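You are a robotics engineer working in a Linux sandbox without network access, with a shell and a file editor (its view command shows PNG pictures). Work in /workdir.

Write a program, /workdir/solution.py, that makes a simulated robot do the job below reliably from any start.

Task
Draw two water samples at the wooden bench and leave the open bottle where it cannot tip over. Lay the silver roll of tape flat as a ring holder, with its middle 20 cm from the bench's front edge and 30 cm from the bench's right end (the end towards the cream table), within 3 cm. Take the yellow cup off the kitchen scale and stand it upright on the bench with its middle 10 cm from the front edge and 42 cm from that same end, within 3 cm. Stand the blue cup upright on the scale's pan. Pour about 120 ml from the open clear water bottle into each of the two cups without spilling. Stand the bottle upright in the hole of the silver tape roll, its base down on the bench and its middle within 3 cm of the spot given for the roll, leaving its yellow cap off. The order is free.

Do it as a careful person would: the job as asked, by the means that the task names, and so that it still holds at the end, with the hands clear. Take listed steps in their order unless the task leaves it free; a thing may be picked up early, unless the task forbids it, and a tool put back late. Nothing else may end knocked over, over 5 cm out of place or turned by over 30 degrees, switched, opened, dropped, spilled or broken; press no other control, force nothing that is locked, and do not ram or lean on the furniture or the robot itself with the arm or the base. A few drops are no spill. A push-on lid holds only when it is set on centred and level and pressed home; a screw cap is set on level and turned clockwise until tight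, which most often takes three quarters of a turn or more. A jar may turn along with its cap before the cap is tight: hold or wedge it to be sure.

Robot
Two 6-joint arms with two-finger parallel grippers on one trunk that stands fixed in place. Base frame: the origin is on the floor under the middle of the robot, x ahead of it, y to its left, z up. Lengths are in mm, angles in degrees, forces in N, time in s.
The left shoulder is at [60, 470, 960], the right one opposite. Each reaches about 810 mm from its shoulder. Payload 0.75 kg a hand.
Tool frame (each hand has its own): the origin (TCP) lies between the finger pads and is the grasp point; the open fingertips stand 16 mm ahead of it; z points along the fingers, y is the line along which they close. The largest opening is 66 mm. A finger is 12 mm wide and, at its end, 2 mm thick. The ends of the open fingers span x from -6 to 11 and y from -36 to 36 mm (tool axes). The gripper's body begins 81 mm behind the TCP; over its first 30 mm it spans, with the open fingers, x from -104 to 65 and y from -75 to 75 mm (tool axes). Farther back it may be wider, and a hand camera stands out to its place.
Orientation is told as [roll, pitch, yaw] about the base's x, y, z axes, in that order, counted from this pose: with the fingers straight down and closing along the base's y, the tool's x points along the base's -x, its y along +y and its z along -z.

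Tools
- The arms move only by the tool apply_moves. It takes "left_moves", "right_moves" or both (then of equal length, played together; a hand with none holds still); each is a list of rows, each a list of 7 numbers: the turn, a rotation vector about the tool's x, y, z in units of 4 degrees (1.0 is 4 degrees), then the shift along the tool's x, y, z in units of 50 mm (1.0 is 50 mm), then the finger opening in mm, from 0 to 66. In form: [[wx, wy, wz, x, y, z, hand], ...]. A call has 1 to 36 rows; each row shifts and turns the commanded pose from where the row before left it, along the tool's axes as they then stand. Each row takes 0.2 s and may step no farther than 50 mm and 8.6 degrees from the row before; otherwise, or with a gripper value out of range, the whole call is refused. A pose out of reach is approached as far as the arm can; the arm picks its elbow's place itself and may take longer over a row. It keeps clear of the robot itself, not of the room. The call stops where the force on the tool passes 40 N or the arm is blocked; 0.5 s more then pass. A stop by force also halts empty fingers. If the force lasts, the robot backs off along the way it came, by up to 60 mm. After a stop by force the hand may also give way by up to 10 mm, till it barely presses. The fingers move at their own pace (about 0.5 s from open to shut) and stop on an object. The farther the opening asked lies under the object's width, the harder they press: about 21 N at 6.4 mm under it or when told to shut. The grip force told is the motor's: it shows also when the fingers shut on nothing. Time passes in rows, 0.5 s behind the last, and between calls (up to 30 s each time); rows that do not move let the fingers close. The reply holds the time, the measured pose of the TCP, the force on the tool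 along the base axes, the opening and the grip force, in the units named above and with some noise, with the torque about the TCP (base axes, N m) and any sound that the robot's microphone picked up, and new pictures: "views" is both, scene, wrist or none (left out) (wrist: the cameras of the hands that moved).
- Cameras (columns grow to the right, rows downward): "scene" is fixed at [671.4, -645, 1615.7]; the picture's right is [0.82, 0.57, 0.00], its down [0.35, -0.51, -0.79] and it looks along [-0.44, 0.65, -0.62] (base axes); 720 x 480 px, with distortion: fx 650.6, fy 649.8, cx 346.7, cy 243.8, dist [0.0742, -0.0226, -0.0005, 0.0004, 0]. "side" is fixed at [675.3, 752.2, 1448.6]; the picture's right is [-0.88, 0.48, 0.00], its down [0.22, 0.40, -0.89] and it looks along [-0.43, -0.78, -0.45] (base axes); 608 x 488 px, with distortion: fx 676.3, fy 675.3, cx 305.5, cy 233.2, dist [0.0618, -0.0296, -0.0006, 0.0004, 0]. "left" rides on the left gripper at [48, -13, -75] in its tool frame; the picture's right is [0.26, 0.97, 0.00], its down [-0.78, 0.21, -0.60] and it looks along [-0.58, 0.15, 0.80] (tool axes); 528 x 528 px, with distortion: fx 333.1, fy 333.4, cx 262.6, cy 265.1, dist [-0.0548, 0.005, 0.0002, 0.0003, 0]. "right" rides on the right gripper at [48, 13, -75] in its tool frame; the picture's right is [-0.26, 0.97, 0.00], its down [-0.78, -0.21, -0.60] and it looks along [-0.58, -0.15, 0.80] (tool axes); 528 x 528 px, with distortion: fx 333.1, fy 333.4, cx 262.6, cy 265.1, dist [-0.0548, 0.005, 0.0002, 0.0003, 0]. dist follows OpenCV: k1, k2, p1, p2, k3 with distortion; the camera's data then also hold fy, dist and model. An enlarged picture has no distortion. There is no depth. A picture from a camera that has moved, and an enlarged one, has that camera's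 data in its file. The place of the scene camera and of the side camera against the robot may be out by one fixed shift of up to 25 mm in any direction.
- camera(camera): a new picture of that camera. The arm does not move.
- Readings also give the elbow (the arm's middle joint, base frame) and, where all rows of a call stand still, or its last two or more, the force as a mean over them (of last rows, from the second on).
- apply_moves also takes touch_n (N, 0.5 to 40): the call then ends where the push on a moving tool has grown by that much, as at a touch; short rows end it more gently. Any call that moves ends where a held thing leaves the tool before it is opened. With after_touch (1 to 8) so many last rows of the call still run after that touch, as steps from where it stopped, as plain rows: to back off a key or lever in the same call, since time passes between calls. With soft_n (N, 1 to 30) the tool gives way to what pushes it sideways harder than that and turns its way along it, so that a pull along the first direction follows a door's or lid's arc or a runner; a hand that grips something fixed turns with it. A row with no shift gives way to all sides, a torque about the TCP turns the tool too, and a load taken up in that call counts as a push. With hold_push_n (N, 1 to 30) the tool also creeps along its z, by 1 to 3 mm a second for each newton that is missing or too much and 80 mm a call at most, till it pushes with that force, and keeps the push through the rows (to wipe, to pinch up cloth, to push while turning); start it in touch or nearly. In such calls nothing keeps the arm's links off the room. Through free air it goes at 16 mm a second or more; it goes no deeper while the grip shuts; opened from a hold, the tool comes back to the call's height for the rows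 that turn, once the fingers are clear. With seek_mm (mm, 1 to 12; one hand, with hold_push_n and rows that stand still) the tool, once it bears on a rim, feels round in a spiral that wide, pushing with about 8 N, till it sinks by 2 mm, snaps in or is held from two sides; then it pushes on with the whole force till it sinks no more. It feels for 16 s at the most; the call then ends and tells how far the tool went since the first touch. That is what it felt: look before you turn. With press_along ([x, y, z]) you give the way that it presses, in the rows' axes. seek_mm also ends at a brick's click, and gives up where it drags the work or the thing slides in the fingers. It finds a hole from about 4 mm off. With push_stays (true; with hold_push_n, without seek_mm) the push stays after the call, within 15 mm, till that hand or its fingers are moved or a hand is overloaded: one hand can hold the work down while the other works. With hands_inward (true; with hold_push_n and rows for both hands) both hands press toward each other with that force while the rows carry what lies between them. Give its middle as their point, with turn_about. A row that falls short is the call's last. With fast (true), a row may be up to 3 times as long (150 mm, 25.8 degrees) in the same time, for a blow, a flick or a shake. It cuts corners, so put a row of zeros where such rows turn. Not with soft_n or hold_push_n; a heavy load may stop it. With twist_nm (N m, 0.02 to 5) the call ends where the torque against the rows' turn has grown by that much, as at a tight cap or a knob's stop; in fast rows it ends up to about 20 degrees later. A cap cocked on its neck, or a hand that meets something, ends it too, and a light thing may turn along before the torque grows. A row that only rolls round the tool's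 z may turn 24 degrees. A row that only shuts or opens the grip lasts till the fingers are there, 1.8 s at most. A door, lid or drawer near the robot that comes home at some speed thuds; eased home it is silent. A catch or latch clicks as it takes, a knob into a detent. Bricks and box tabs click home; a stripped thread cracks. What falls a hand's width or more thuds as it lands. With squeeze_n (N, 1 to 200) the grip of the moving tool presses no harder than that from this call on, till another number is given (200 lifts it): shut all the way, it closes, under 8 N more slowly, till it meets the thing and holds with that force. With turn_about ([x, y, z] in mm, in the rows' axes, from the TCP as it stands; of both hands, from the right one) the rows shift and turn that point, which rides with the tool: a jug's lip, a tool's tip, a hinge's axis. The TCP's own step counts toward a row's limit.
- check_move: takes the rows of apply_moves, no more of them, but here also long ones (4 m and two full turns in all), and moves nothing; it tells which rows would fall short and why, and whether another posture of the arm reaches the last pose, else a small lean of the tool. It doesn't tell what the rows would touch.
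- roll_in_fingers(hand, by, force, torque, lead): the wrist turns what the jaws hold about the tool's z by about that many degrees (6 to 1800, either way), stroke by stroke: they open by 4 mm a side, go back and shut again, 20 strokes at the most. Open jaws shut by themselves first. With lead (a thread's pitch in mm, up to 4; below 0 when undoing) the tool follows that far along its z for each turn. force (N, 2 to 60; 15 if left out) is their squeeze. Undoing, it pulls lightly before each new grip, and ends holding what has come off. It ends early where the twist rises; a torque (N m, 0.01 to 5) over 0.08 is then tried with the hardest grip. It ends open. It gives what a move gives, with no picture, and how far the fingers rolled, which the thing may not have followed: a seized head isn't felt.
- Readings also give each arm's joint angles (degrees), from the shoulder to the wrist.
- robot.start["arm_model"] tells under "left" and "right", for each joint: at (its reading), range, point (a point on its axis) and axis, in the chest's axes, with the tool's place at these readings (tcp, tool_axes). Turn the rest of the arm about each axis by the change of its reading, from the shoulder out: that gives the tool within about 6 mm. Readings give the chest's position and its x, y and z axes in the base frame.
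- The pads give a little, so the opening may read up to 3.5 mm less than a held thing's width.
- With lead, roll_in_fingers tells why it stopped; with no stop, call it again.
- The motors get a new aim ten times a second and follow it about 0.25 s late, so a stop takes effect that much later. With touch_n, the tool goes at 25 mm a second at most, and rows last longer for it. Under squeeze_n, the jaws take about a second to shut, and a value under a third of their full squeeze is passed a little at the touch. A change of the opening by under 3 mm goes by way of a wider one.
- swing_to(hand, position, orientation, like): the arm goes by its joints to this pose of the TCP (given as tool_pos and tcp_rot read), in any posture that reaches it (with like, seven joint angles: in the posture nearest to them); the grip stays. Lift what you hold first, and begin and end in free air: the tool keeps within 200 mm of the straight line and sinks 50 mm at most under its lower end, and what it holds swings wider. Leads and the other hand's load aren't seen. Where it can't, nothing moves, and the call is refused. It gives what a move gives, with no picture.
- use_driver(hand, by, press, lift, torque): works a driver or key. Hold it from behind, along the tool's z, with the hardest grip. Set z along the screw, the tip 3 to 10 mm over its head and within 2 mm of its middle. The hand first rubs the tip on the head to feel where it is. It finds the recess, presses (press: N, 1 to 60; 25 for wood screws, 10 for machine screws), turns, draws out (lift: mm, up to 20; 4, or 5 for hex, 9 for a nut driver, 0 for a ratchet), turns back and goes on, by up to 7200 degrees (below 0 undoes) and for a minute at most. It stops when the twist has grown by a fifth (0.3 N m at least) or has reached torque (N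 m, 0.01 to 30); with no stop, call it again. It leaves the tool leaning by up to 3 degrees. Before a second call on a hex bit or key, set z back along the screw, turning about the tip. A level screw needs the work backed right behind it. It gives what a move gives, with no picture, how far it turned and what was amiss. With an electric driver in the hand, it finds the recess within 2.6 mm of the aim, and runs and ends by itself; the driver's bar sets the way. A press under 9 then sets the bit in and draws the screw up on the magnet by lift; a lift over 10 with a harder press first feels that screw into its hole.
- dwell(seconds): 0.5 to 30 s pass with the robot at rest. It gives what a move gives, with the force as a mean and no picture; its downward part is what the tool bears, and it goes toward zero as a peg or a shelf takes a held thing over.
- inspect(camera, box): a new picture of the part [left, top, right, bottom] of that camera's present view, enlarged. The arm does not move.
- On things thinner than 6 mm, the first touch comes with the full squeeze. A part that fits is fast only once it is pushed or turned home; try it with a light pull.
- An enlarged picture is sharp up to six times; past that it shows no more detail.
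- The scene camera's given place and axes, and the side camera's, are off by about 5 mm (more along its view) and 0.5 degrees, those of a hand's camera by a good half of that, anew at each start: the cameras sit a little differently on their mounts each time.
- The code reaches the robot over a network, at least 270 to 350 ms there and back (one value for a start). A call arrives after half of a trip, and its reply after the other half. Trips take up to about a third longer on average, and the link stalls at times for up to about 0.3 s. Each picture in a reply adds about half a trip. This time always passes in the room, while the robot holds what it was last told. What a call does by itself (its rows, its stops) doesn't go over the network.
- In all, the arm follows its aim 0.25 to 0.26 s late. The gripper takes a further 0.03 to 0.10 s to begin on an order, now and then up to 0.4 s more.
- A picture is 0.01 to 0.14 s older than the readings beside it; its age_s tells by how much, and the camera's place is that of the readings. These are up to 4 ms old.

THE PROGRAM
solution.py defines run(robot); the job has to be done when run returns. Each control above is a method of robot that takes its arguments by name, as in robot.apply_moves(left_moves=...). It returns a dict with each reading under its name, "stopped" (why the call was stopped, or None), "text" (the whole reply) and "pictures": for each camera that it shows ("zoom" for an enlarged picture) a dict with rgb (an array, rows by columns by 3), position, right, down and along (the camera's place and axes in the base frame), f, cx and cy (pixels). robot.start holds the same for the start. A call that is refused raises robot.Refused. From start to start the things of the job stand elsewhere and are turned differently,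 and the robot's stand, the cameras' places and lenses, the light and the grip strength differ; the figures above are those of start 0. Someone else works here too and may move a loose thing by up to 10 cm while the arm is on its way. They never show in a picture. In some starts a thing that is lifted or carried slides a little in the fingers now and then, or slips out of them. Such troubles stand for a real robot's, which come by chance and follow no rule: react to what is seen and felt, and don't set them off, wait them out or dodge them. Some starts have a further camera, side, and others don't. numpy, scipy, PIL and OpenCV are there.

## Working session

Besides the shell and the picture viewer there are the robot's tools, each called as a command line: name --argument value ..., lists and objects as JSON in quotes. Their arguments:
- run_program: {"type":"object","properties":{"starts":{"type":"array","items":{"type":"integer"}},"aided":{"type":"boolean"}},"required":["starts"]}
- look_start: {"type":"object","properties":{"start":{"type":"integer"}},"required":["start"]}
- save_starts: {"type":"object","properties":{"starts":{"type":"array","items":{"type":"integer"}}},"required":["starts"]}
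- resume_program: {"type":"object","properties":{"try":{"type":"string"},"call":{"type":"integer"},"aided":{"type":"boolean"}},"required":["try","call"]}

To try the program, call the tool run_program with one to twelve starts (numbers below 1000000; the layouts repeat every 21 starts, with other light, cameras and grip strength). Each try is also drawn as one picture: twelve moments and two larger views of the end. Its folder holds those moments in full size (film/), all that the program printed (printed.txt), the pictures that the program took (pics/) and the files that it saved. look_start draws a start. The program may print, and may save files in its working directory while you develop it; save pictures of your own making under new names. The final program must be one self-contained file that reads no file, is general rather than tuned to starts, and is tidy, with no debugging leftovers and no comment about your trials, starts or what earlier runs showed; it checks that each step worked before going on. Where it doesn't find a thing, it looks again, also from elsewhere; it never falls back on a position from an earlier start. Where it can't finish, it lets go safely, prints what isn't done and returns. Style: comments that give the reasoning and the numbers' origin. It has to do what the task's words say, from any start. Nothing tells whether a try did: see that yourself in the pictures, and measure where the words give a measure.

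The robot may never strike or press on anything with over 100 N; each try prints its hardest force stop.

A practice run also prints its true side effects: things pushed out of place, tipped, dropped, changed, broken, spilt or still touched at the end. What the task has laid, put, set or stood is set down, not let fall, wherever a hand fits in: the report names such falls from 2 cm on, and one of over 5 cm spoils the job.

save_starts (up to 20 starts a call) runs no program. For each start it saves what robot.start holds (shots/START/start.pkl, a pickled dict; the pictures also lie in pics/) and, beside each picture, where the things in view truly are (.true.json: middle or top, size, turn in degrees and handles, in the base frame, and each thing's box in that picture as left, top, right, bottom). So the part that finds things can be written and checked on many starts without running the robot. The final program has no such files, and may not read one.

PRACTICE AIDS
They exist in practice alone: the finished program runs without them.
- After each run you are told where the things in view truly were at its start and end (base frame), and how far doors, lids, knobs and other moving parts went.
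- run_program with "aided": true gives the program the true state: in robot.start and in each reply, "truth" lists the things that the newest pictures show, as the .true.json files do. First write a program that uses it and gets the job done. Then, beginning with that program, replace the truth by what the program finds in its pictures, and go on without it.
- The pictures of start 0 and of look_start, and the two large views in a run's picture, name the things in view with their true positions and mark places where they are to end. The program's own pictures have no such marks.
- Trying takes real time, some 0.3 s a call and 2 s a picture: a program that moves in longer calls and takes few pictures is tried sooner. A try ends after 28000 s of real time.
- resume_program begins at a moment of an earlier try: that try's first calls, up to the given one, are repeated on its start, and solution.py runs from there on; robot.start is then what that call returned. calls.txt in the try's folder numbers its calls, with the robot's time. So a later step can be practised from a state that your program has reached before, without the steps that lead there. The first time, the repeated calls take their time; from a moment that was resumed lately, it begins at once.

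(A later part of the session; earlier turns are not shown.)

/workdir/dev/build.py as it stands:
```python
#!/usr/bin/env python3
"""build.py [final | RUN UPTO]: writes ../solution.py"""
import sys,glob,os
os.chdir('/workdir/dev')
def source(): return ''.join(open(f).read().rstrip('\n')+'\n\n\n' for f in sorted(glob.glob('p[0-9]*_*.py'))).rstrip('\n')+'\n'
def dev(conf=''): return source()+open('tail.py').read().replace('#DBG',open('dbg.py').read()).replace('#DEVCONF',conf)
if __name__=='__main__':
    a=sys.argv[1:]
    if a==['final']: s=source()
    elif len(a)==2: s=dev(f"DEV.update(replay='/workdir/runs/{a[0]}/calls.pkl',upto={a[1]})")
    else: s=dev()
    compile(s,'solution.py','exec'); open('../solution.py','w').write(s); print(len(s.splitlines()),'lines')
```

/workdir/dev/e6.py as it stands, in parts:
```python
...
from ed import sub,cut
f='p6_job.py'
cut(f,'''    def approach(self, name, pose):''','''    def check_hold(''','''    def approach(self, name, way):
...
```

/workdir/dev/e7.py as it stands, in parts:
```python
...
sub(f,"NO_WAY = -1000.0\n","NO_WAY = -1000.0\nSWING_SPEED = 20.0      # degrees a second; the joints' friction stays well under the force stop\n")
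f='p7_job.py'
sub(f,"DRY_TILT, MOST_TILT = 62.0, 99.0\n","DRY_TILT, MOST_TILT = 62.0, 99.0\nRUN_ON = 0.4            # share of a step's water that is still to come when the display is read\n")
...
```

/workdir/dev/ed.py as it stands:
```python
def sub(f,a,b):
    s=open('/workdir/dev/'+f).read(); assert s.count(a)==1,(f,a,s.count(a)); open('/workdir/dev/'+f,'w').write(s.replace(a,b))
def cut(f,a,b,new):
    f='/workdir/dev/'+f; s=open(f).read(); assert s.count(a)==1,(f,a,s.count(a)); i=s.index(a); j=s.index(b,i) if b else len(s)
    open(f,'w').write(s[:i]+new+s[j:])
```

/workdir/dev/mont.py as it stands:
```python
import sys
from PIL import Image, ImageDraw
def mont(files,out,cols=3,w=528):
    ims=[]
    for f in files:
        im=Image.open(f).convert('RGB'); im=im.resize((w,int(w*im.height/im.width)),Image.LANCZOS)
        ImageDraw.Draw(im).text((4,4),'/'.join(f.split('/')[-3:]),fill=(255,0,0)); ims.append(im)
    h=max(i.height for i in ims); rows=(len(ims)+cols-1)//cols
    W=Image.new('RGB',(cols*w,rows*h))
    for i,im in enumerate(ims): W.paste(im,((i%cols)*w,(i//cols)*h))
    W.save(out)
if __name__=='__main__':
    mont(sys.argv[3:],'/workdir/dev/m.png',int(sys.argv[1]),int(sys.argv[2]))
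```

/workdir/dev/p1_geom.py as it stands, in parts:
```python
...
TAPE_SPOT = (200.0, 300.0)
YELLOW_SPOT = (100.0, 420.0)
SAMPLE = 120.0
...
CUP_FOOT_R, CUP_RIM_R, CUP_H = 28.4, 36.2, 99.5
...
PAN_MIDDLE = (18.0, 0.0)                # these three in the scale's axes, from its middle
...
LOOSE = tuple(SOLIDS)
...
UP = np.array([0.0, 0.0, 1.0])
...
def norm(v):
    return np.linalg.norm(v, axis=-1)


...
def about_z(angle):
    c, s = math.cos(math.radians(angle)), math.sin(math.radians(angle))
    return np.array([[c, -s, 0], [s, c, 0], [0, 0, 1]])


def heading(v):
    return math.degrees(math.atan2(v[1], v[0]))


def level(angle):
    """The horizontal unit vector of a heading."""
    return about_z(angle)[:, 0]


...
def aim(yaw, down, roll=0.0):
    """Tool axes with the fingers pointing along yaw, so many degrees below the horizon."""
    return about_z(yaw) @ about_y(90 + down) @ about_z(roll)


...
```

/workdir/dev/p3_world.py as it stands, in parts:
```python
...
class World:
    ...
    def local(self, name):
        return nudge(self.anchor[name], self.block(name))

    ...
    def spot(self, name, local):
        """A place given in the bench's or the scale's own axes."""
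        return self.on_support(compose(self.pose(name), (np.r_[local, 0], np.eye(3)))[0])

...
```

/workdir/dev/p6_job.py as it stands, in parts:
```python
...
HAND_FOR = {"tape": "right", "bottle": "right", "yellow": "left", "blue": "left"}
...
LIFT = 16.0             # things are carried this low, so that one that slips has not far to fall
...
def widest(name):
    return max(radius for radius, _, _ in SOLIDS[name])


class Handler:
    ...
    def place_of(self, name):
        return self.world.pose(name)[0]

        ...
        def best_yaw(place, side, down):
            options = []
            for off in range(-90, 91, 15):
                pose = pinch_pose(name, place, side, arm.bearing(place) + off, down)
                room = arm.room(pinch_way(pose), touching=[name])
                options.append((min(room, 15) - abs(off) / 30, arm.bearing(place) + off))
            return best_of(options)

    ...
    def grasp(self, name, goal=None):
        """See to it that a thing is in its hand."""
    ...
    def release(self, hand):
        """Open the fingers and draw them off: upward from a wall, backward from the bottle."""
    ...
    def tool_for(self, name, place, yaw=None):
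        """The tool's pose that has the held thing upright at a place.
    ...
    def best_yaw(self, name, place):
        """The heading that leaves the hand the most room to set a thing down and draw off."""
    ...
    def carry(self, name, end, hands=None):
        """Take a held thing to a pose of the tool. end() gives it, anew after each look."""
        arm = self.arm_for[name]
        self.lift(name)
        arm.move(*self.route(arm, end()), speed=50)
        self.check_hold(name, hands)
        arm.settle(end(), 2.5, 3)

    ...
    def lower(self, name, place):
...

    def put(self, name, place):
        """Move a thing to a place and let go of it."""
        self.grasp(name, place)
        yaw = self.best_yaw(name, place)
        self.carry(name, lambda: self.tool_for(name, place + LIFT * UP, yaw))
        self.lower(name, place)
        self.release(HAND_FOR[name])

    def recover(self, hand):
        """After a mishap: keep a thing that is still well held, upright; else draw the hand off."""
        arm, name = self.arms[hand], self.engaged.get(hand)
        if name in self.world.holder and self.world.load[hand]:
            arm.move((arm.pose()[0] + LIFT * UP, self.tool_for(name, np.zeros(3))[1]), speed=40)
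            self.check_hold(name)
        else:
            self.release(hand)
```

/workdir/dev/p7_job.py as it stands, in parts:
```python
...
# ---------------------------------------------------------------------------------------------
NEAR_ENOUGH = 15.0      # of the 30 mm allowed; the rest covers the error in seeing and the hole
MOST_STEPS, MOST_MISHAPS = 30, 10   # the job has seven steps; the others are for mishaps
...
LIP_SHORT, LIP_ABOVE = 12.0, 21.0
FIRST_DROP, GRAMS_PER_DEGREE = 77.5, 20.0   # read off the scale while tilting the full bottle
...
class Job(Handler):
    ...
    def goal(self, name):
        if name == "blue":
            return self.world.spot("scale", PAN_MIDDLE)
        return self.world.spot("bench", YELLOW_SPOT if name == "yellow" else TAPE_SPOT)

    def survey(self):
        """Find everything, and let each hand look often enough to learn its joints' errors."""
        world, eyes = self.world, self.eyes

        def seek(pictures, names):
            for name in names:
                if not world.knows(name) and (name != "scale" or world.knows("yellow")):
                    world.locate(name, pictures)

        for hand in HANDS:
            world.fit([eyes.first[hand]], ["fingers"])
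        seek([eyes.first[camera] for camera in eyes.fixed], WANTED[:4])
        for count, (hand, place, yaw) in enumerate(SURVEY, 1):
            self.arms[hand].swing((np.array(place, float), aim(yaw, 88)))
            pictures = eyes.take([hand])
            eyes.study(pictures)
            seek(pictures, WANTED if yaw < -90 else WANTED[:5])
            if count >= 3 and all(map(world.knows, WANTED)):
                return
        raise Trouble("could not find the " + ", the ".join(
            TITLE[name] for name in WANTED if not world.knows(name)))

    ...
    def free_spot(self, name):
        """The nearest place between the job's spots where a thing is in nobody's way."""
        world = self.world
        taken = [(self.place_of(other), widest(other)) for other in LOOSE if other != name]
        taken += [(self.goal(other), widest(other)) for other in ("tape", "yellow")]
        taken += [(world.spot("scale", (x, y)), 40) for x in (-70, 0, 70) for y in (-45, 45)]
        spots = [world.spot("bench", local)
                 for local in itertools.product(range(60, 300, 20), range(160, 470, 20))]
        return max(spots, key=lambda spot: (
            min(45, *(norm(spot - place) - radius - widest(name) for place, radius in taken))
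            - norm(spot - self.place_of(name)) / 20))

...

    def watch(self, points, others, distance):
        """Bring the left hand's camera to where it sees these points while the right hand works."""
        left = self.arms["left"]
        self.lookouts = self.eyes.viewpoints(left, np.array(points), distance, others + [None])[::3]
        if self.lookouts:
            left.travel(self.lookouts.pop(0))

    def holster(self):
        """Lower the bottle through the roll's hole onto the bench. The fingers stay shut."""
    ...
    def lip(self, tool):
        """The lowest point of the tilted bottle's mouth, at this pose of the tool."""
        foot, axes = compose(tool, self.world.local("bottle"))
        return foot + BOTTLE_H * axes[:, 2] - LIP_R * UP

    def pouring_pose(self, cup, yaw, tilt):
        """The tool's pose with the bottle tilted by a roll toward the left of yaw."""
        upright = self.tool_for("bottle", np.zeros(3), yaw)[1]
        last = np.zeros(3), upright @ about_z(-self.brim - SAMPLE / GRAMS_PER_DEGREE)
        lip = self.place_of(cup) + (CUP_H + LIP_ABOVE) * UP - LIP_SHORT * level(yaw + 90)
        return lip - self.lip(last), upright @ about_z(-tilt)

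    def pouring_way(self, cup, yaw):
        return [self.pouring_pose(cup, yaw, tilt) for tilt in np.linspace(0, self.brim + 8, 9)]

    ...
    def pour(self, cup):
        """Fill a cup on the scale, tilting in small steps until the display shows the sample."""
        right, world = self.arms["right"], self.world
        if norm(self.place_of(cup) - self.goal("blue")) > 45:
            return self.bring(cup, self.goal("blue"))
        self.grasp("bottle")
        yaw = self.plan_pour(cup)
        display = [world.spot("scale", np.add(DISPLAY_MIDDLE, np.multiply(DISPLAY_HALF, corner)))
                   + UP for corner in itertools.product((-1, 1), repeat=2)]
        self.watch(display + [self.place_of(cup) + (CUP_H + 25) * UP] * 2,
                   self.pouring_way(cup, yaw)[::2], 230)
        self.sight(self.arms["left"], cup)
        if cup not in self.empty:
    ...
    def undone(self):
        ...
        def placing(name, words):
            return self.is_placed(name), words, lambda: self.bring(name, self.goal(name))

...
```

```bash
cd /workdir/dev; time (python3 mock.py 0 14 1 > /tmp/m0.txt & python3 mock.py 14 28 1 > /tmp/m1.txt; wait); cat /tmp/m0.txt /tmp/m1.txt | sed -E 's/ y-?[0-9]+e[0-9]+w-?[0-9]+//g; s/ W[1-9][0-9]*//g' | cut -c1-260
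```

```text
0 [ 298. -450.] bottle[182. 403.] |tape -1,88,43 |pour Sr |holster |yellow 1,66,-39 |blue 1,66,-54 |pour |holster |withdraw Sr {} 206s 92c cpu10
1 [ 298. -450.] tape[ 88. 324.] |tape -1,88,47 |pour Sr |holster |yellow 1,66,-39 |blue 1,66,-54 |pour |holster |withdraw Sr {} 205s 91c cpu10
2 [ 248. -550.] bottle[266. 351.] |bottle Sr |tape 1,88,32 Sr |pour Sr |holster |yellow 1,42,-49 |blue 1,58,-64 |pour |holster |withdraw Sr {} 250s 111c cpu16
3 [ 248. -500.] tape[ 76. 227.] |tape -1,88,37 |pour Sr |holster |yellow 1,58,-46 |blue 1,66,-62 |pour |holster |withdraw {} 203s 88c cpu11
4 [ 248. -500.] bottle[307. 450.] |tape 1,88,48 |pour Sr |holster |yellow 1,58,-46 |blue 1,66,-62 |pour |holster |withdraw {} 202s 88c cpu11
5 [ 298. -450.] tape[132. 215.] |tape -1,88,32 |pour Sr |holster |yellow 1,66,-39 |blue 1,66,-54 |pour |holster |withdraw Sr {} 207s 92c cpu12
6 [ 298. -500.] bottle[264. 364.] |bottle Sr |tape -1,88,38 Sr |pour Sr TROUBLE there is no room to pour into the yellow cup <module>>work><lambda>>pour>plan_pour{'left': array([ 35.,   2.,  63.,   0., 114., -10.]), 'right': array([36., 25., 92.,  0., -7., -0.
7 [ 298. -500.] tape[ 58. 220.] |tape -1,88,33 |pour Sr |holster |yellow -1,50,-42 |blue 1,58,-58 |pour |holster |withdraw Sr {} 206s 91c cpu12
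8 [ 248. -450.] tape[155. 288.] |tape -1,88,42 |pour Sr |holster |yellow 1,66,-42 |blue 1,75,-58 |pour |holster |withdraw Sr {} 206s 93c cpu12
9 [ 248. -500.] tape[ 93. 220.] |tape -1,88,34 |pour Sr |holster |yellow 1,58,-46 |blue 1,66,-62 |pour |holster |withdraw {} 202s 89c cpu11
10 [ 298. -450.] tape[130. 209.] |tape -1,88,32 |pour Sr |holster |yellow 1,66,-39 |blue 1,66,-54 |pour |holster |withdraw Sr {} 208s 92c cpu11
11 [ 298. -500.] tape[119. 380.] |tape -1,88,14 |pour Sr |holster |yellow 1,50,-42 |blue 1,58,-58 |pour |holster |withdraw Sr {} 200s 91c cpu10
12 [ 248. -450.] blue[ 48. 629.] |tape -1,88,43 |pour Sr |holster |yellow 1,66,-42 |blue 1,75,-51 |pour |holster |withdraw Sr {} 208s 93c cpu10
13 [ 248. -500.] bottle[283. 347.] |tape 1,88,46 |pour Sr TROUBLE there is no room to pour into the yellow cup <module>>work><lambda>>pour>plan_pour{'left': array([ 35.,   2.,  63.,   0., 114., -10.]), 'right': array([ 34.,  14., 110.,  -0., -14.,  -0.])} {} 5
14 [ 248. -500.] bottle[251. 372.] |bottle Sr |tape -1,88,42 Sr |pour Sr TROUBLE there is no room to pour into the yellow cup <module>>work><lambda>>pour>plan_pour{'left': array([ 35.,   2.,  62.,   0., 114., -10.]), 'right': array([ 38.,  19., 102.,   0., -11
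15 [ 298. -450.] bottle[177. 364.] |bottle Sr |tape 1,88,44 Sr |pour Sr |holster |yellow 1,66,-39 |blue 1,66,-52 |pour |holster |withdraw Sr {} 247s 111c cpu15
16 [ 298. -450.] bottle[197. 333.] |bottle Sr |tape 1,88,48 Sr |pour Sr |holster |yellow 1,66,-39 |blue 1,66,-52 |pour |holster |withdraw Sr {} 250s 110c cpu15
17 [ 298. -500.] tape[117. 203.] |tape -1,88,26 |pour Sr |holster |yellow -1,50,-42 |blue 1,58,-58 |pour |holster |withdraw Sr {} 207s 93c cpu11
18 [ 248. -450.] bottle[171. 408.] |tape -1,88,49 |pour Sr |holster Sl |yellow 1,66,-42 |blue 1,75,-58 |pour |holster |withdraw Sr {} 216s 95c cpu12
19 [ 248. -450.] bottle[179. 442.] |tape -1,88,48 |pour Sr |holster |yellow 1,66,-42 |blue 1,75,-59 |pour |holster |withdraw Sr {} 209s 93c cpu12
20 [ 298. -450.] bottle[136. 412.] |tape -1,88,43 |pour Sr |holster |yellow 1,66,-39 |blue 1,66,-53 |pour |holster |withdraw Sr {} 209s 92c cpu11
21 [ 298. -450.] tape[151. 287.] |tape -1,88,38 |pour Sr |holster |yellow 1,66,-39 |blue 1,66,-54 |pour |holster |withdraw Sr {} 204s 92c cpu12
22 [ 298. -450.] blue[ 42. 483.] |tape -1,88,44 |pour Sr |holster |yellow 1,66,-39 |blue 1,66,-57 |pour |holster |withdraw Sr {} 207s 91c cpu11
23 [ 248. -550.] tape[203. 223.] |tape -1,88,20 |pour Sr |holster |yellow 1,42,-49 |blue 1,58,-64 |pour |holster |withdraw Sr {} 212s 92c cpu13
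24 [ 248. -500.] bottle[281. 344.] |bottle Sr |tape 1,88,47 Sr |pour Sr |holster |yellow 1,58,-46 |blue 1,66,-62 |pour |holster |withdraw {} 242s 108c cpu14
25 [ 248. -500.] bottle[331. 438.] |tape 1,88,48 |pour Sr |holster |yellow 1,58,-46 |blue 1,66,-62 |pour |holster |withdraw {} 200s 89c cpu11
26 [ 298. -450.] bottle[313. 392.] |tape 1,88,43 |pour Sr Sr TROUBLE there is no room to pour into the yellow cup <module>>work><lambda>>pour>plan_pour{'left': array([ 35.,   2.,  63.,   0., 114.,  -9.]), 'right': array([ 40.,  35.,  75., -87.,  10.,  90.])} {
27 [ 298. -500.] bottle[173. 392.] |tape -1,88,38 |pour Sr |holster |yellow -1,50,-42 |blue 1,58,-58 |pour |holster |withdraw Sr {} 210s 93c cpu12<string>:1064: UserWarning: Gimbal lock detected. Setting third angle to zero since it is not possible to uniquely determine all angles.
<string>:1064: UserWarning: Gimbal lock detected. Setting third angle to zero since it is not possible to uniquely determine all angles.

real	2m37.918s
user	4m47.405s
sys	0m0.388s
```

```bash
cd /workdir; sed -n '1,/>> put tape/p' runs/012_start7/log.txt | cut -c1-150 | grep -v swing | tail -8; grep -E "seen [a-z]*," runs/012_start7/log.txt | sed -n 3,9p | cut -c1-110; ls runs/012_start7/ov | head -30 | tr '\n' ' '; cd runs/012_start7/ov; python3 /workdir/dev/mont.py 3 520 009_right.jpg 013_side.jpg 012_scene.jpg 014_right.jpg 038_side.jpg 039_right.jpg
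```

```text
  3    14s   fit [right] seen tape,yellow  
  3    14s   search bottle 0.38 [541. -84. 900.]
  3    14s   fit [right] seen bottle bottle=[538.6 -84.  900. ] 
  6    20s   fit [left] seen yellow,bottle,scale  
  9    26s   fit [right] seen   
  9    26s   search bench 0.47 [ 282. -508.  900.]
  9    26s   fit [right] seen bench bench=[ 282.4 -506.4  900. ] 
  9    26s >> put tape [ 482.1 -206.2  900. ]
 14    39s   fit [right,scene,side] seen yellow,blue,bottle,scale,bench  
 18    46s   fit [right,scene,side] seen yellow,blue,bottle,scale,bench  
 25    60s   fit [right,scene,side] seen tape,yellow,blue,bottle,scale,bench  tape@[ 5.2 46.8 33.8] foot[ 414.
 29    66s   fit [right,scene,side] seen tape,yellow,blue,bottle,scale,bench  tape@[ 4.8 46.4 34.3] foot[ 483.
 39    85s   fit [right,scene,side] seen yellow,blue,bottle,scale,bench  
 43    92s   fit [right,scene,side] seen yellow,blue,bottle,scale,bench  
 47    99s   fit [right,scene,side] seen yellow,blue,bottle,scale,bench  
000_left.jpg 000_right.jpg 000_scene.jpg 000_side.jpg 003_right.jpg 006_left.jpg 009_right.jpg 012_scene.jpg 013_side.jpg 014_right.jpg 016_scene.jpg 017_side.jpg 018_right.jpg 023_scene.jpg 024_side.jpg 025_right.jpg 027_scene.jpg 028_side.jpg 029_right.jpg 037_scene.jpg 038_side.jpg 039_right.jpg 041_scene.jpg 042_side.jpg 043_right.jpg 045_scene.jpg 046_side.jpg 047_right.jpg 055_scene.jpg 056_side.jpg 
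```

View /workdir/dev/m.png

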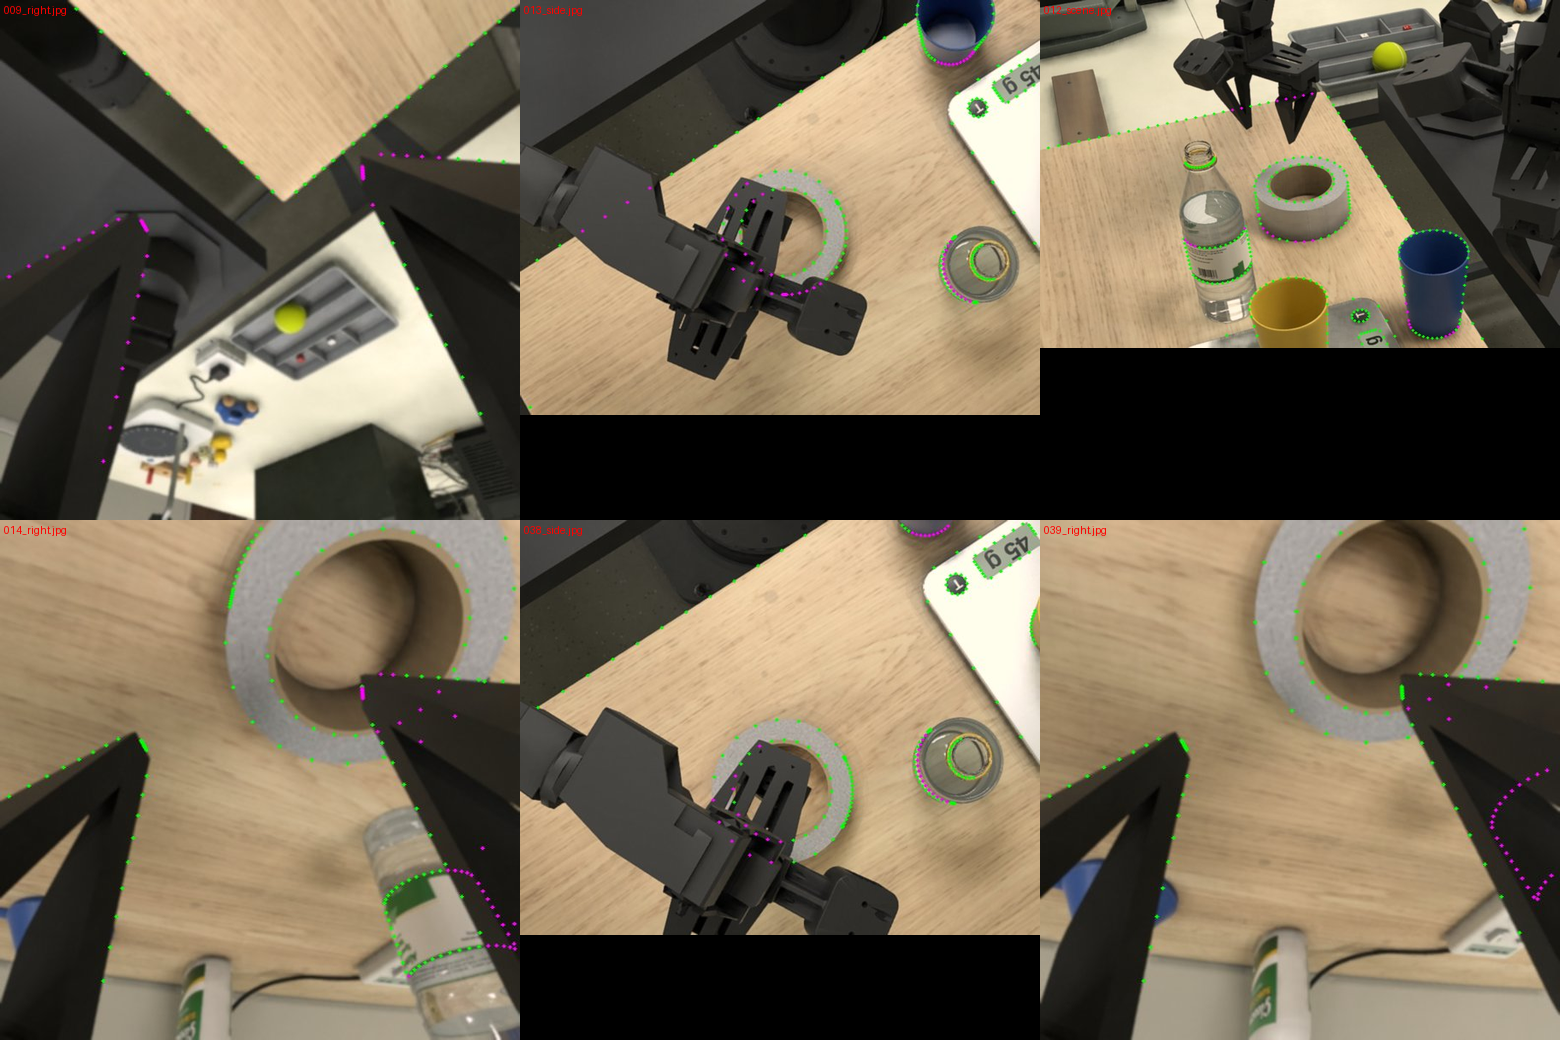

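```bash
cd /workdir/dev; cat > e8.py <<'EOF'
import sys; sys.path.insert(0,'/workdir/dev')
from ed import sub,cut
f='p6_job.py'
cut(f,'''    def put(self, name, place):''','''    def recover(''','''    def put(self, name, spot):
        """Move a thing to a spot and let go of it. Each look makes the spot's place more exact."""
        def place():
            return self.world.spot(*spot)

        self.grasp(name, place())
        yaw = self.best_yaw(name, place())
        self.carry(name, lambda: self.tool_for(name, place() + LIFT * UP, yaw))
        self.lower(name, place())
        self.release(HAND_FOR[name])

''')
f='p7_job.py'
sub(f,'''NEAR_ENOUGH = 15.0''','''SPOTS = {"tape": ("bench", TAPE_SPOT), "yellow": ("bench", YELLOW_SPOT),
         "blue": ("scale", PAN_MIDDLE)}
NEAR_ENOUGH = 15.0''')
cut(f,'''        if name == "blue":
            return self.world.spot("scale", PAN_MIDDLE)''','''
    def survey(''','''        return self.world.spot(*SPOTS[name])
''')
cut(f,'''        spots = [world.spot("bench", local)''','''    def watch(''','''
        def rating(local):
            here = world.spot("bench", local)
            gap = min(norm(here - place) - radius - widest(name) for place, radius in taken)
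            return min(gap, 45) - norm(here - self.place_of(name)) / 20

        return "bench", max(itertools.product(range(60, 300, 20), range(160, 470, 20)), key=rating)

    def bring(self, name, spot):
        """One step toward having a thing at a spot; what is in the way goes first."""
        for other in LOOSE:
            gap = min(norm((self.place_of(other) - at)[:2]) - widest(other) - widest(name)
                      for at in (self.world.spot(*spot), self.place_of(name)))
            if other != name and gap < 4:
                return self.put(other, self.free_spot(other))
        if "bottle" in self.world.holder:
            if name == "tape":
                return self.put("bottle", self.free_spot("bottle"))
            return self.holster()
        return self.put(name, spot)

''')
sub(f,'''            return self.bring(cup, self.goal("blue"))''','''            return self.bring(cup, SPOTS["blue"])''')
sub(f,'''lambda: self.bring(name, self.goal(name))''','''lambda: self.bring(name, SPOTS[name])''')
sub(f,'''        upright = self.tool_for("bottle", np.zeros(3), yaw)[1]
        last = np.zeros(3), upright @ about_z(-self.brim - SAMPLE / GRAMS_PER_DEGREE)
''','''        last = np.zeros(3), aim(yaw, 4, -self.brim - SAMPLE / GRAMS_PER_DEGREE)
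''')
sub(f,"return lip - self.lip(last), upright @ about_z(-tilt)","return lip - self.lip(last), aim(yaw, 4, -tilt)")
EOF
python3 e8.py; sed -i '1a import warnings; warnings.simplefilter("ignore")' mock.py; cat > mk.sh <<'EOF'
#!/bin/bash
# mk.sh A B SEED : mock on two cores, short output
m=$(( ($1+$2)/2 )); python3 mock.py $1 $m $3 > /tmp/m0.txt & python3 mock.py $m $2 $3 > /tmp/m1.txt; wait
cat /tmp/m0.txt /tmp/m1.txt | sed -E 's/ y-?[0-9]+e[0-9]+w-?[0-9]+//g; s/ W[1-9][0-9]*//g; s/ cpu[0-9]+//' | cut -c1-300
EOF
chmod +x mk.sh; for s in 6 13; do python3 mock.py $s $((s+1)) 1; done | cut -c1-300 & for s in 14 26; do python3 mock.py $s $((s+1)) 1; done | cut -c1-300; wait
```

```text
14 [ 248. -500.] bottle[251. 372.] |bottle Sr y22e99w-22 |tape -1,88,42 Sr y35e78w76 |pour Sr W16 y38e83w23 |holster W3 y27e124w14 |yellow 1,58,-46 y-62e53w60 |blue 1,66,-63 y-44e59w69 |pour W15 y33e80w23 |holster W3 y27e124w14 |withdraw {} 242s 110c cpu15
26 [ 298. -450.] bottle[313. 392.] |tape 1,88,43 y44e54w86 |pour Sr Sr W16 y17e64w38 |holster W2 y20e108w23 |yellow 1,66,-39 y-40e53w68 |blue 1,66,-54 y-37e56w70 |pour W16 y16e58w37 |holster W2 y20e108w23 |withdraw {} 208s 92c cpu13
6 [ 298. -500.] bottle[264. 364.] |bottle Sr y20e88w-21 |tape -1,88,38 Sr y32e63w82 |pour Sr W14 y19e78w36 |holster W1 y24e116w13 |yellow -1,50,-42 y-58e55w49 |blue 1,58,-58 y-41e56w61 |pour W14 y10e73w43 |holster W1 y40e116w13 |withdraw {} 239s 109c cpu15
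13 [ 248. -500.] bottle[283. 347.] |tape 1,88,46 y43e80w75 |pour Sr W16 y42e81w-21 |holster W3 y27e124w-14 |yellow 1,58,-46 y-62e53w60 |blue 1,66,-63 y-44e59w69 |pour W15 y25e83w-31 |holster W3 y27e124w-14 |withdraw Sr {} 214s 94c cpu14
```

```bash
cd /workdir/dev; python3 - <<'EOF'
from ed import sub,cut
f='p7_job.py'
cut(f,'''        last = np.zeros(3), aim(yaw, 4''','''
    def pouring_way''','''        upright = aim(yaw, 4, -heading(-self.world.local("bottle")[1][:, 2]))
        last = np.zeros(3), upright @ about_z(-self.brim - SAMPLE / GRAMS_PER_DEGREE)
        lip = self.place_of(cup) + (CUP_H + LIP_ABOVE) * UP - LIP_SHORT * level(yaw + 90)
        return lip - self.lip(last), upright @ about_z(-tilt)
''')
EOF
python3 mock.py 3 4; python3 build.py
```

```text
3 [ 248. -500.]  |tape -1,88,47 y35e78w76 |pour Sr W16 y58e77w-27 |holster W3 y35e133w-35 |yellow 1,58,-46 y-62e53w60 |blue 1,66,-62 y-44e59w69 |pour W15 y37e88w-24 |holster W3 y35e133w-35 |withdraw {} 202s 88c cpu10
1940 lines
```

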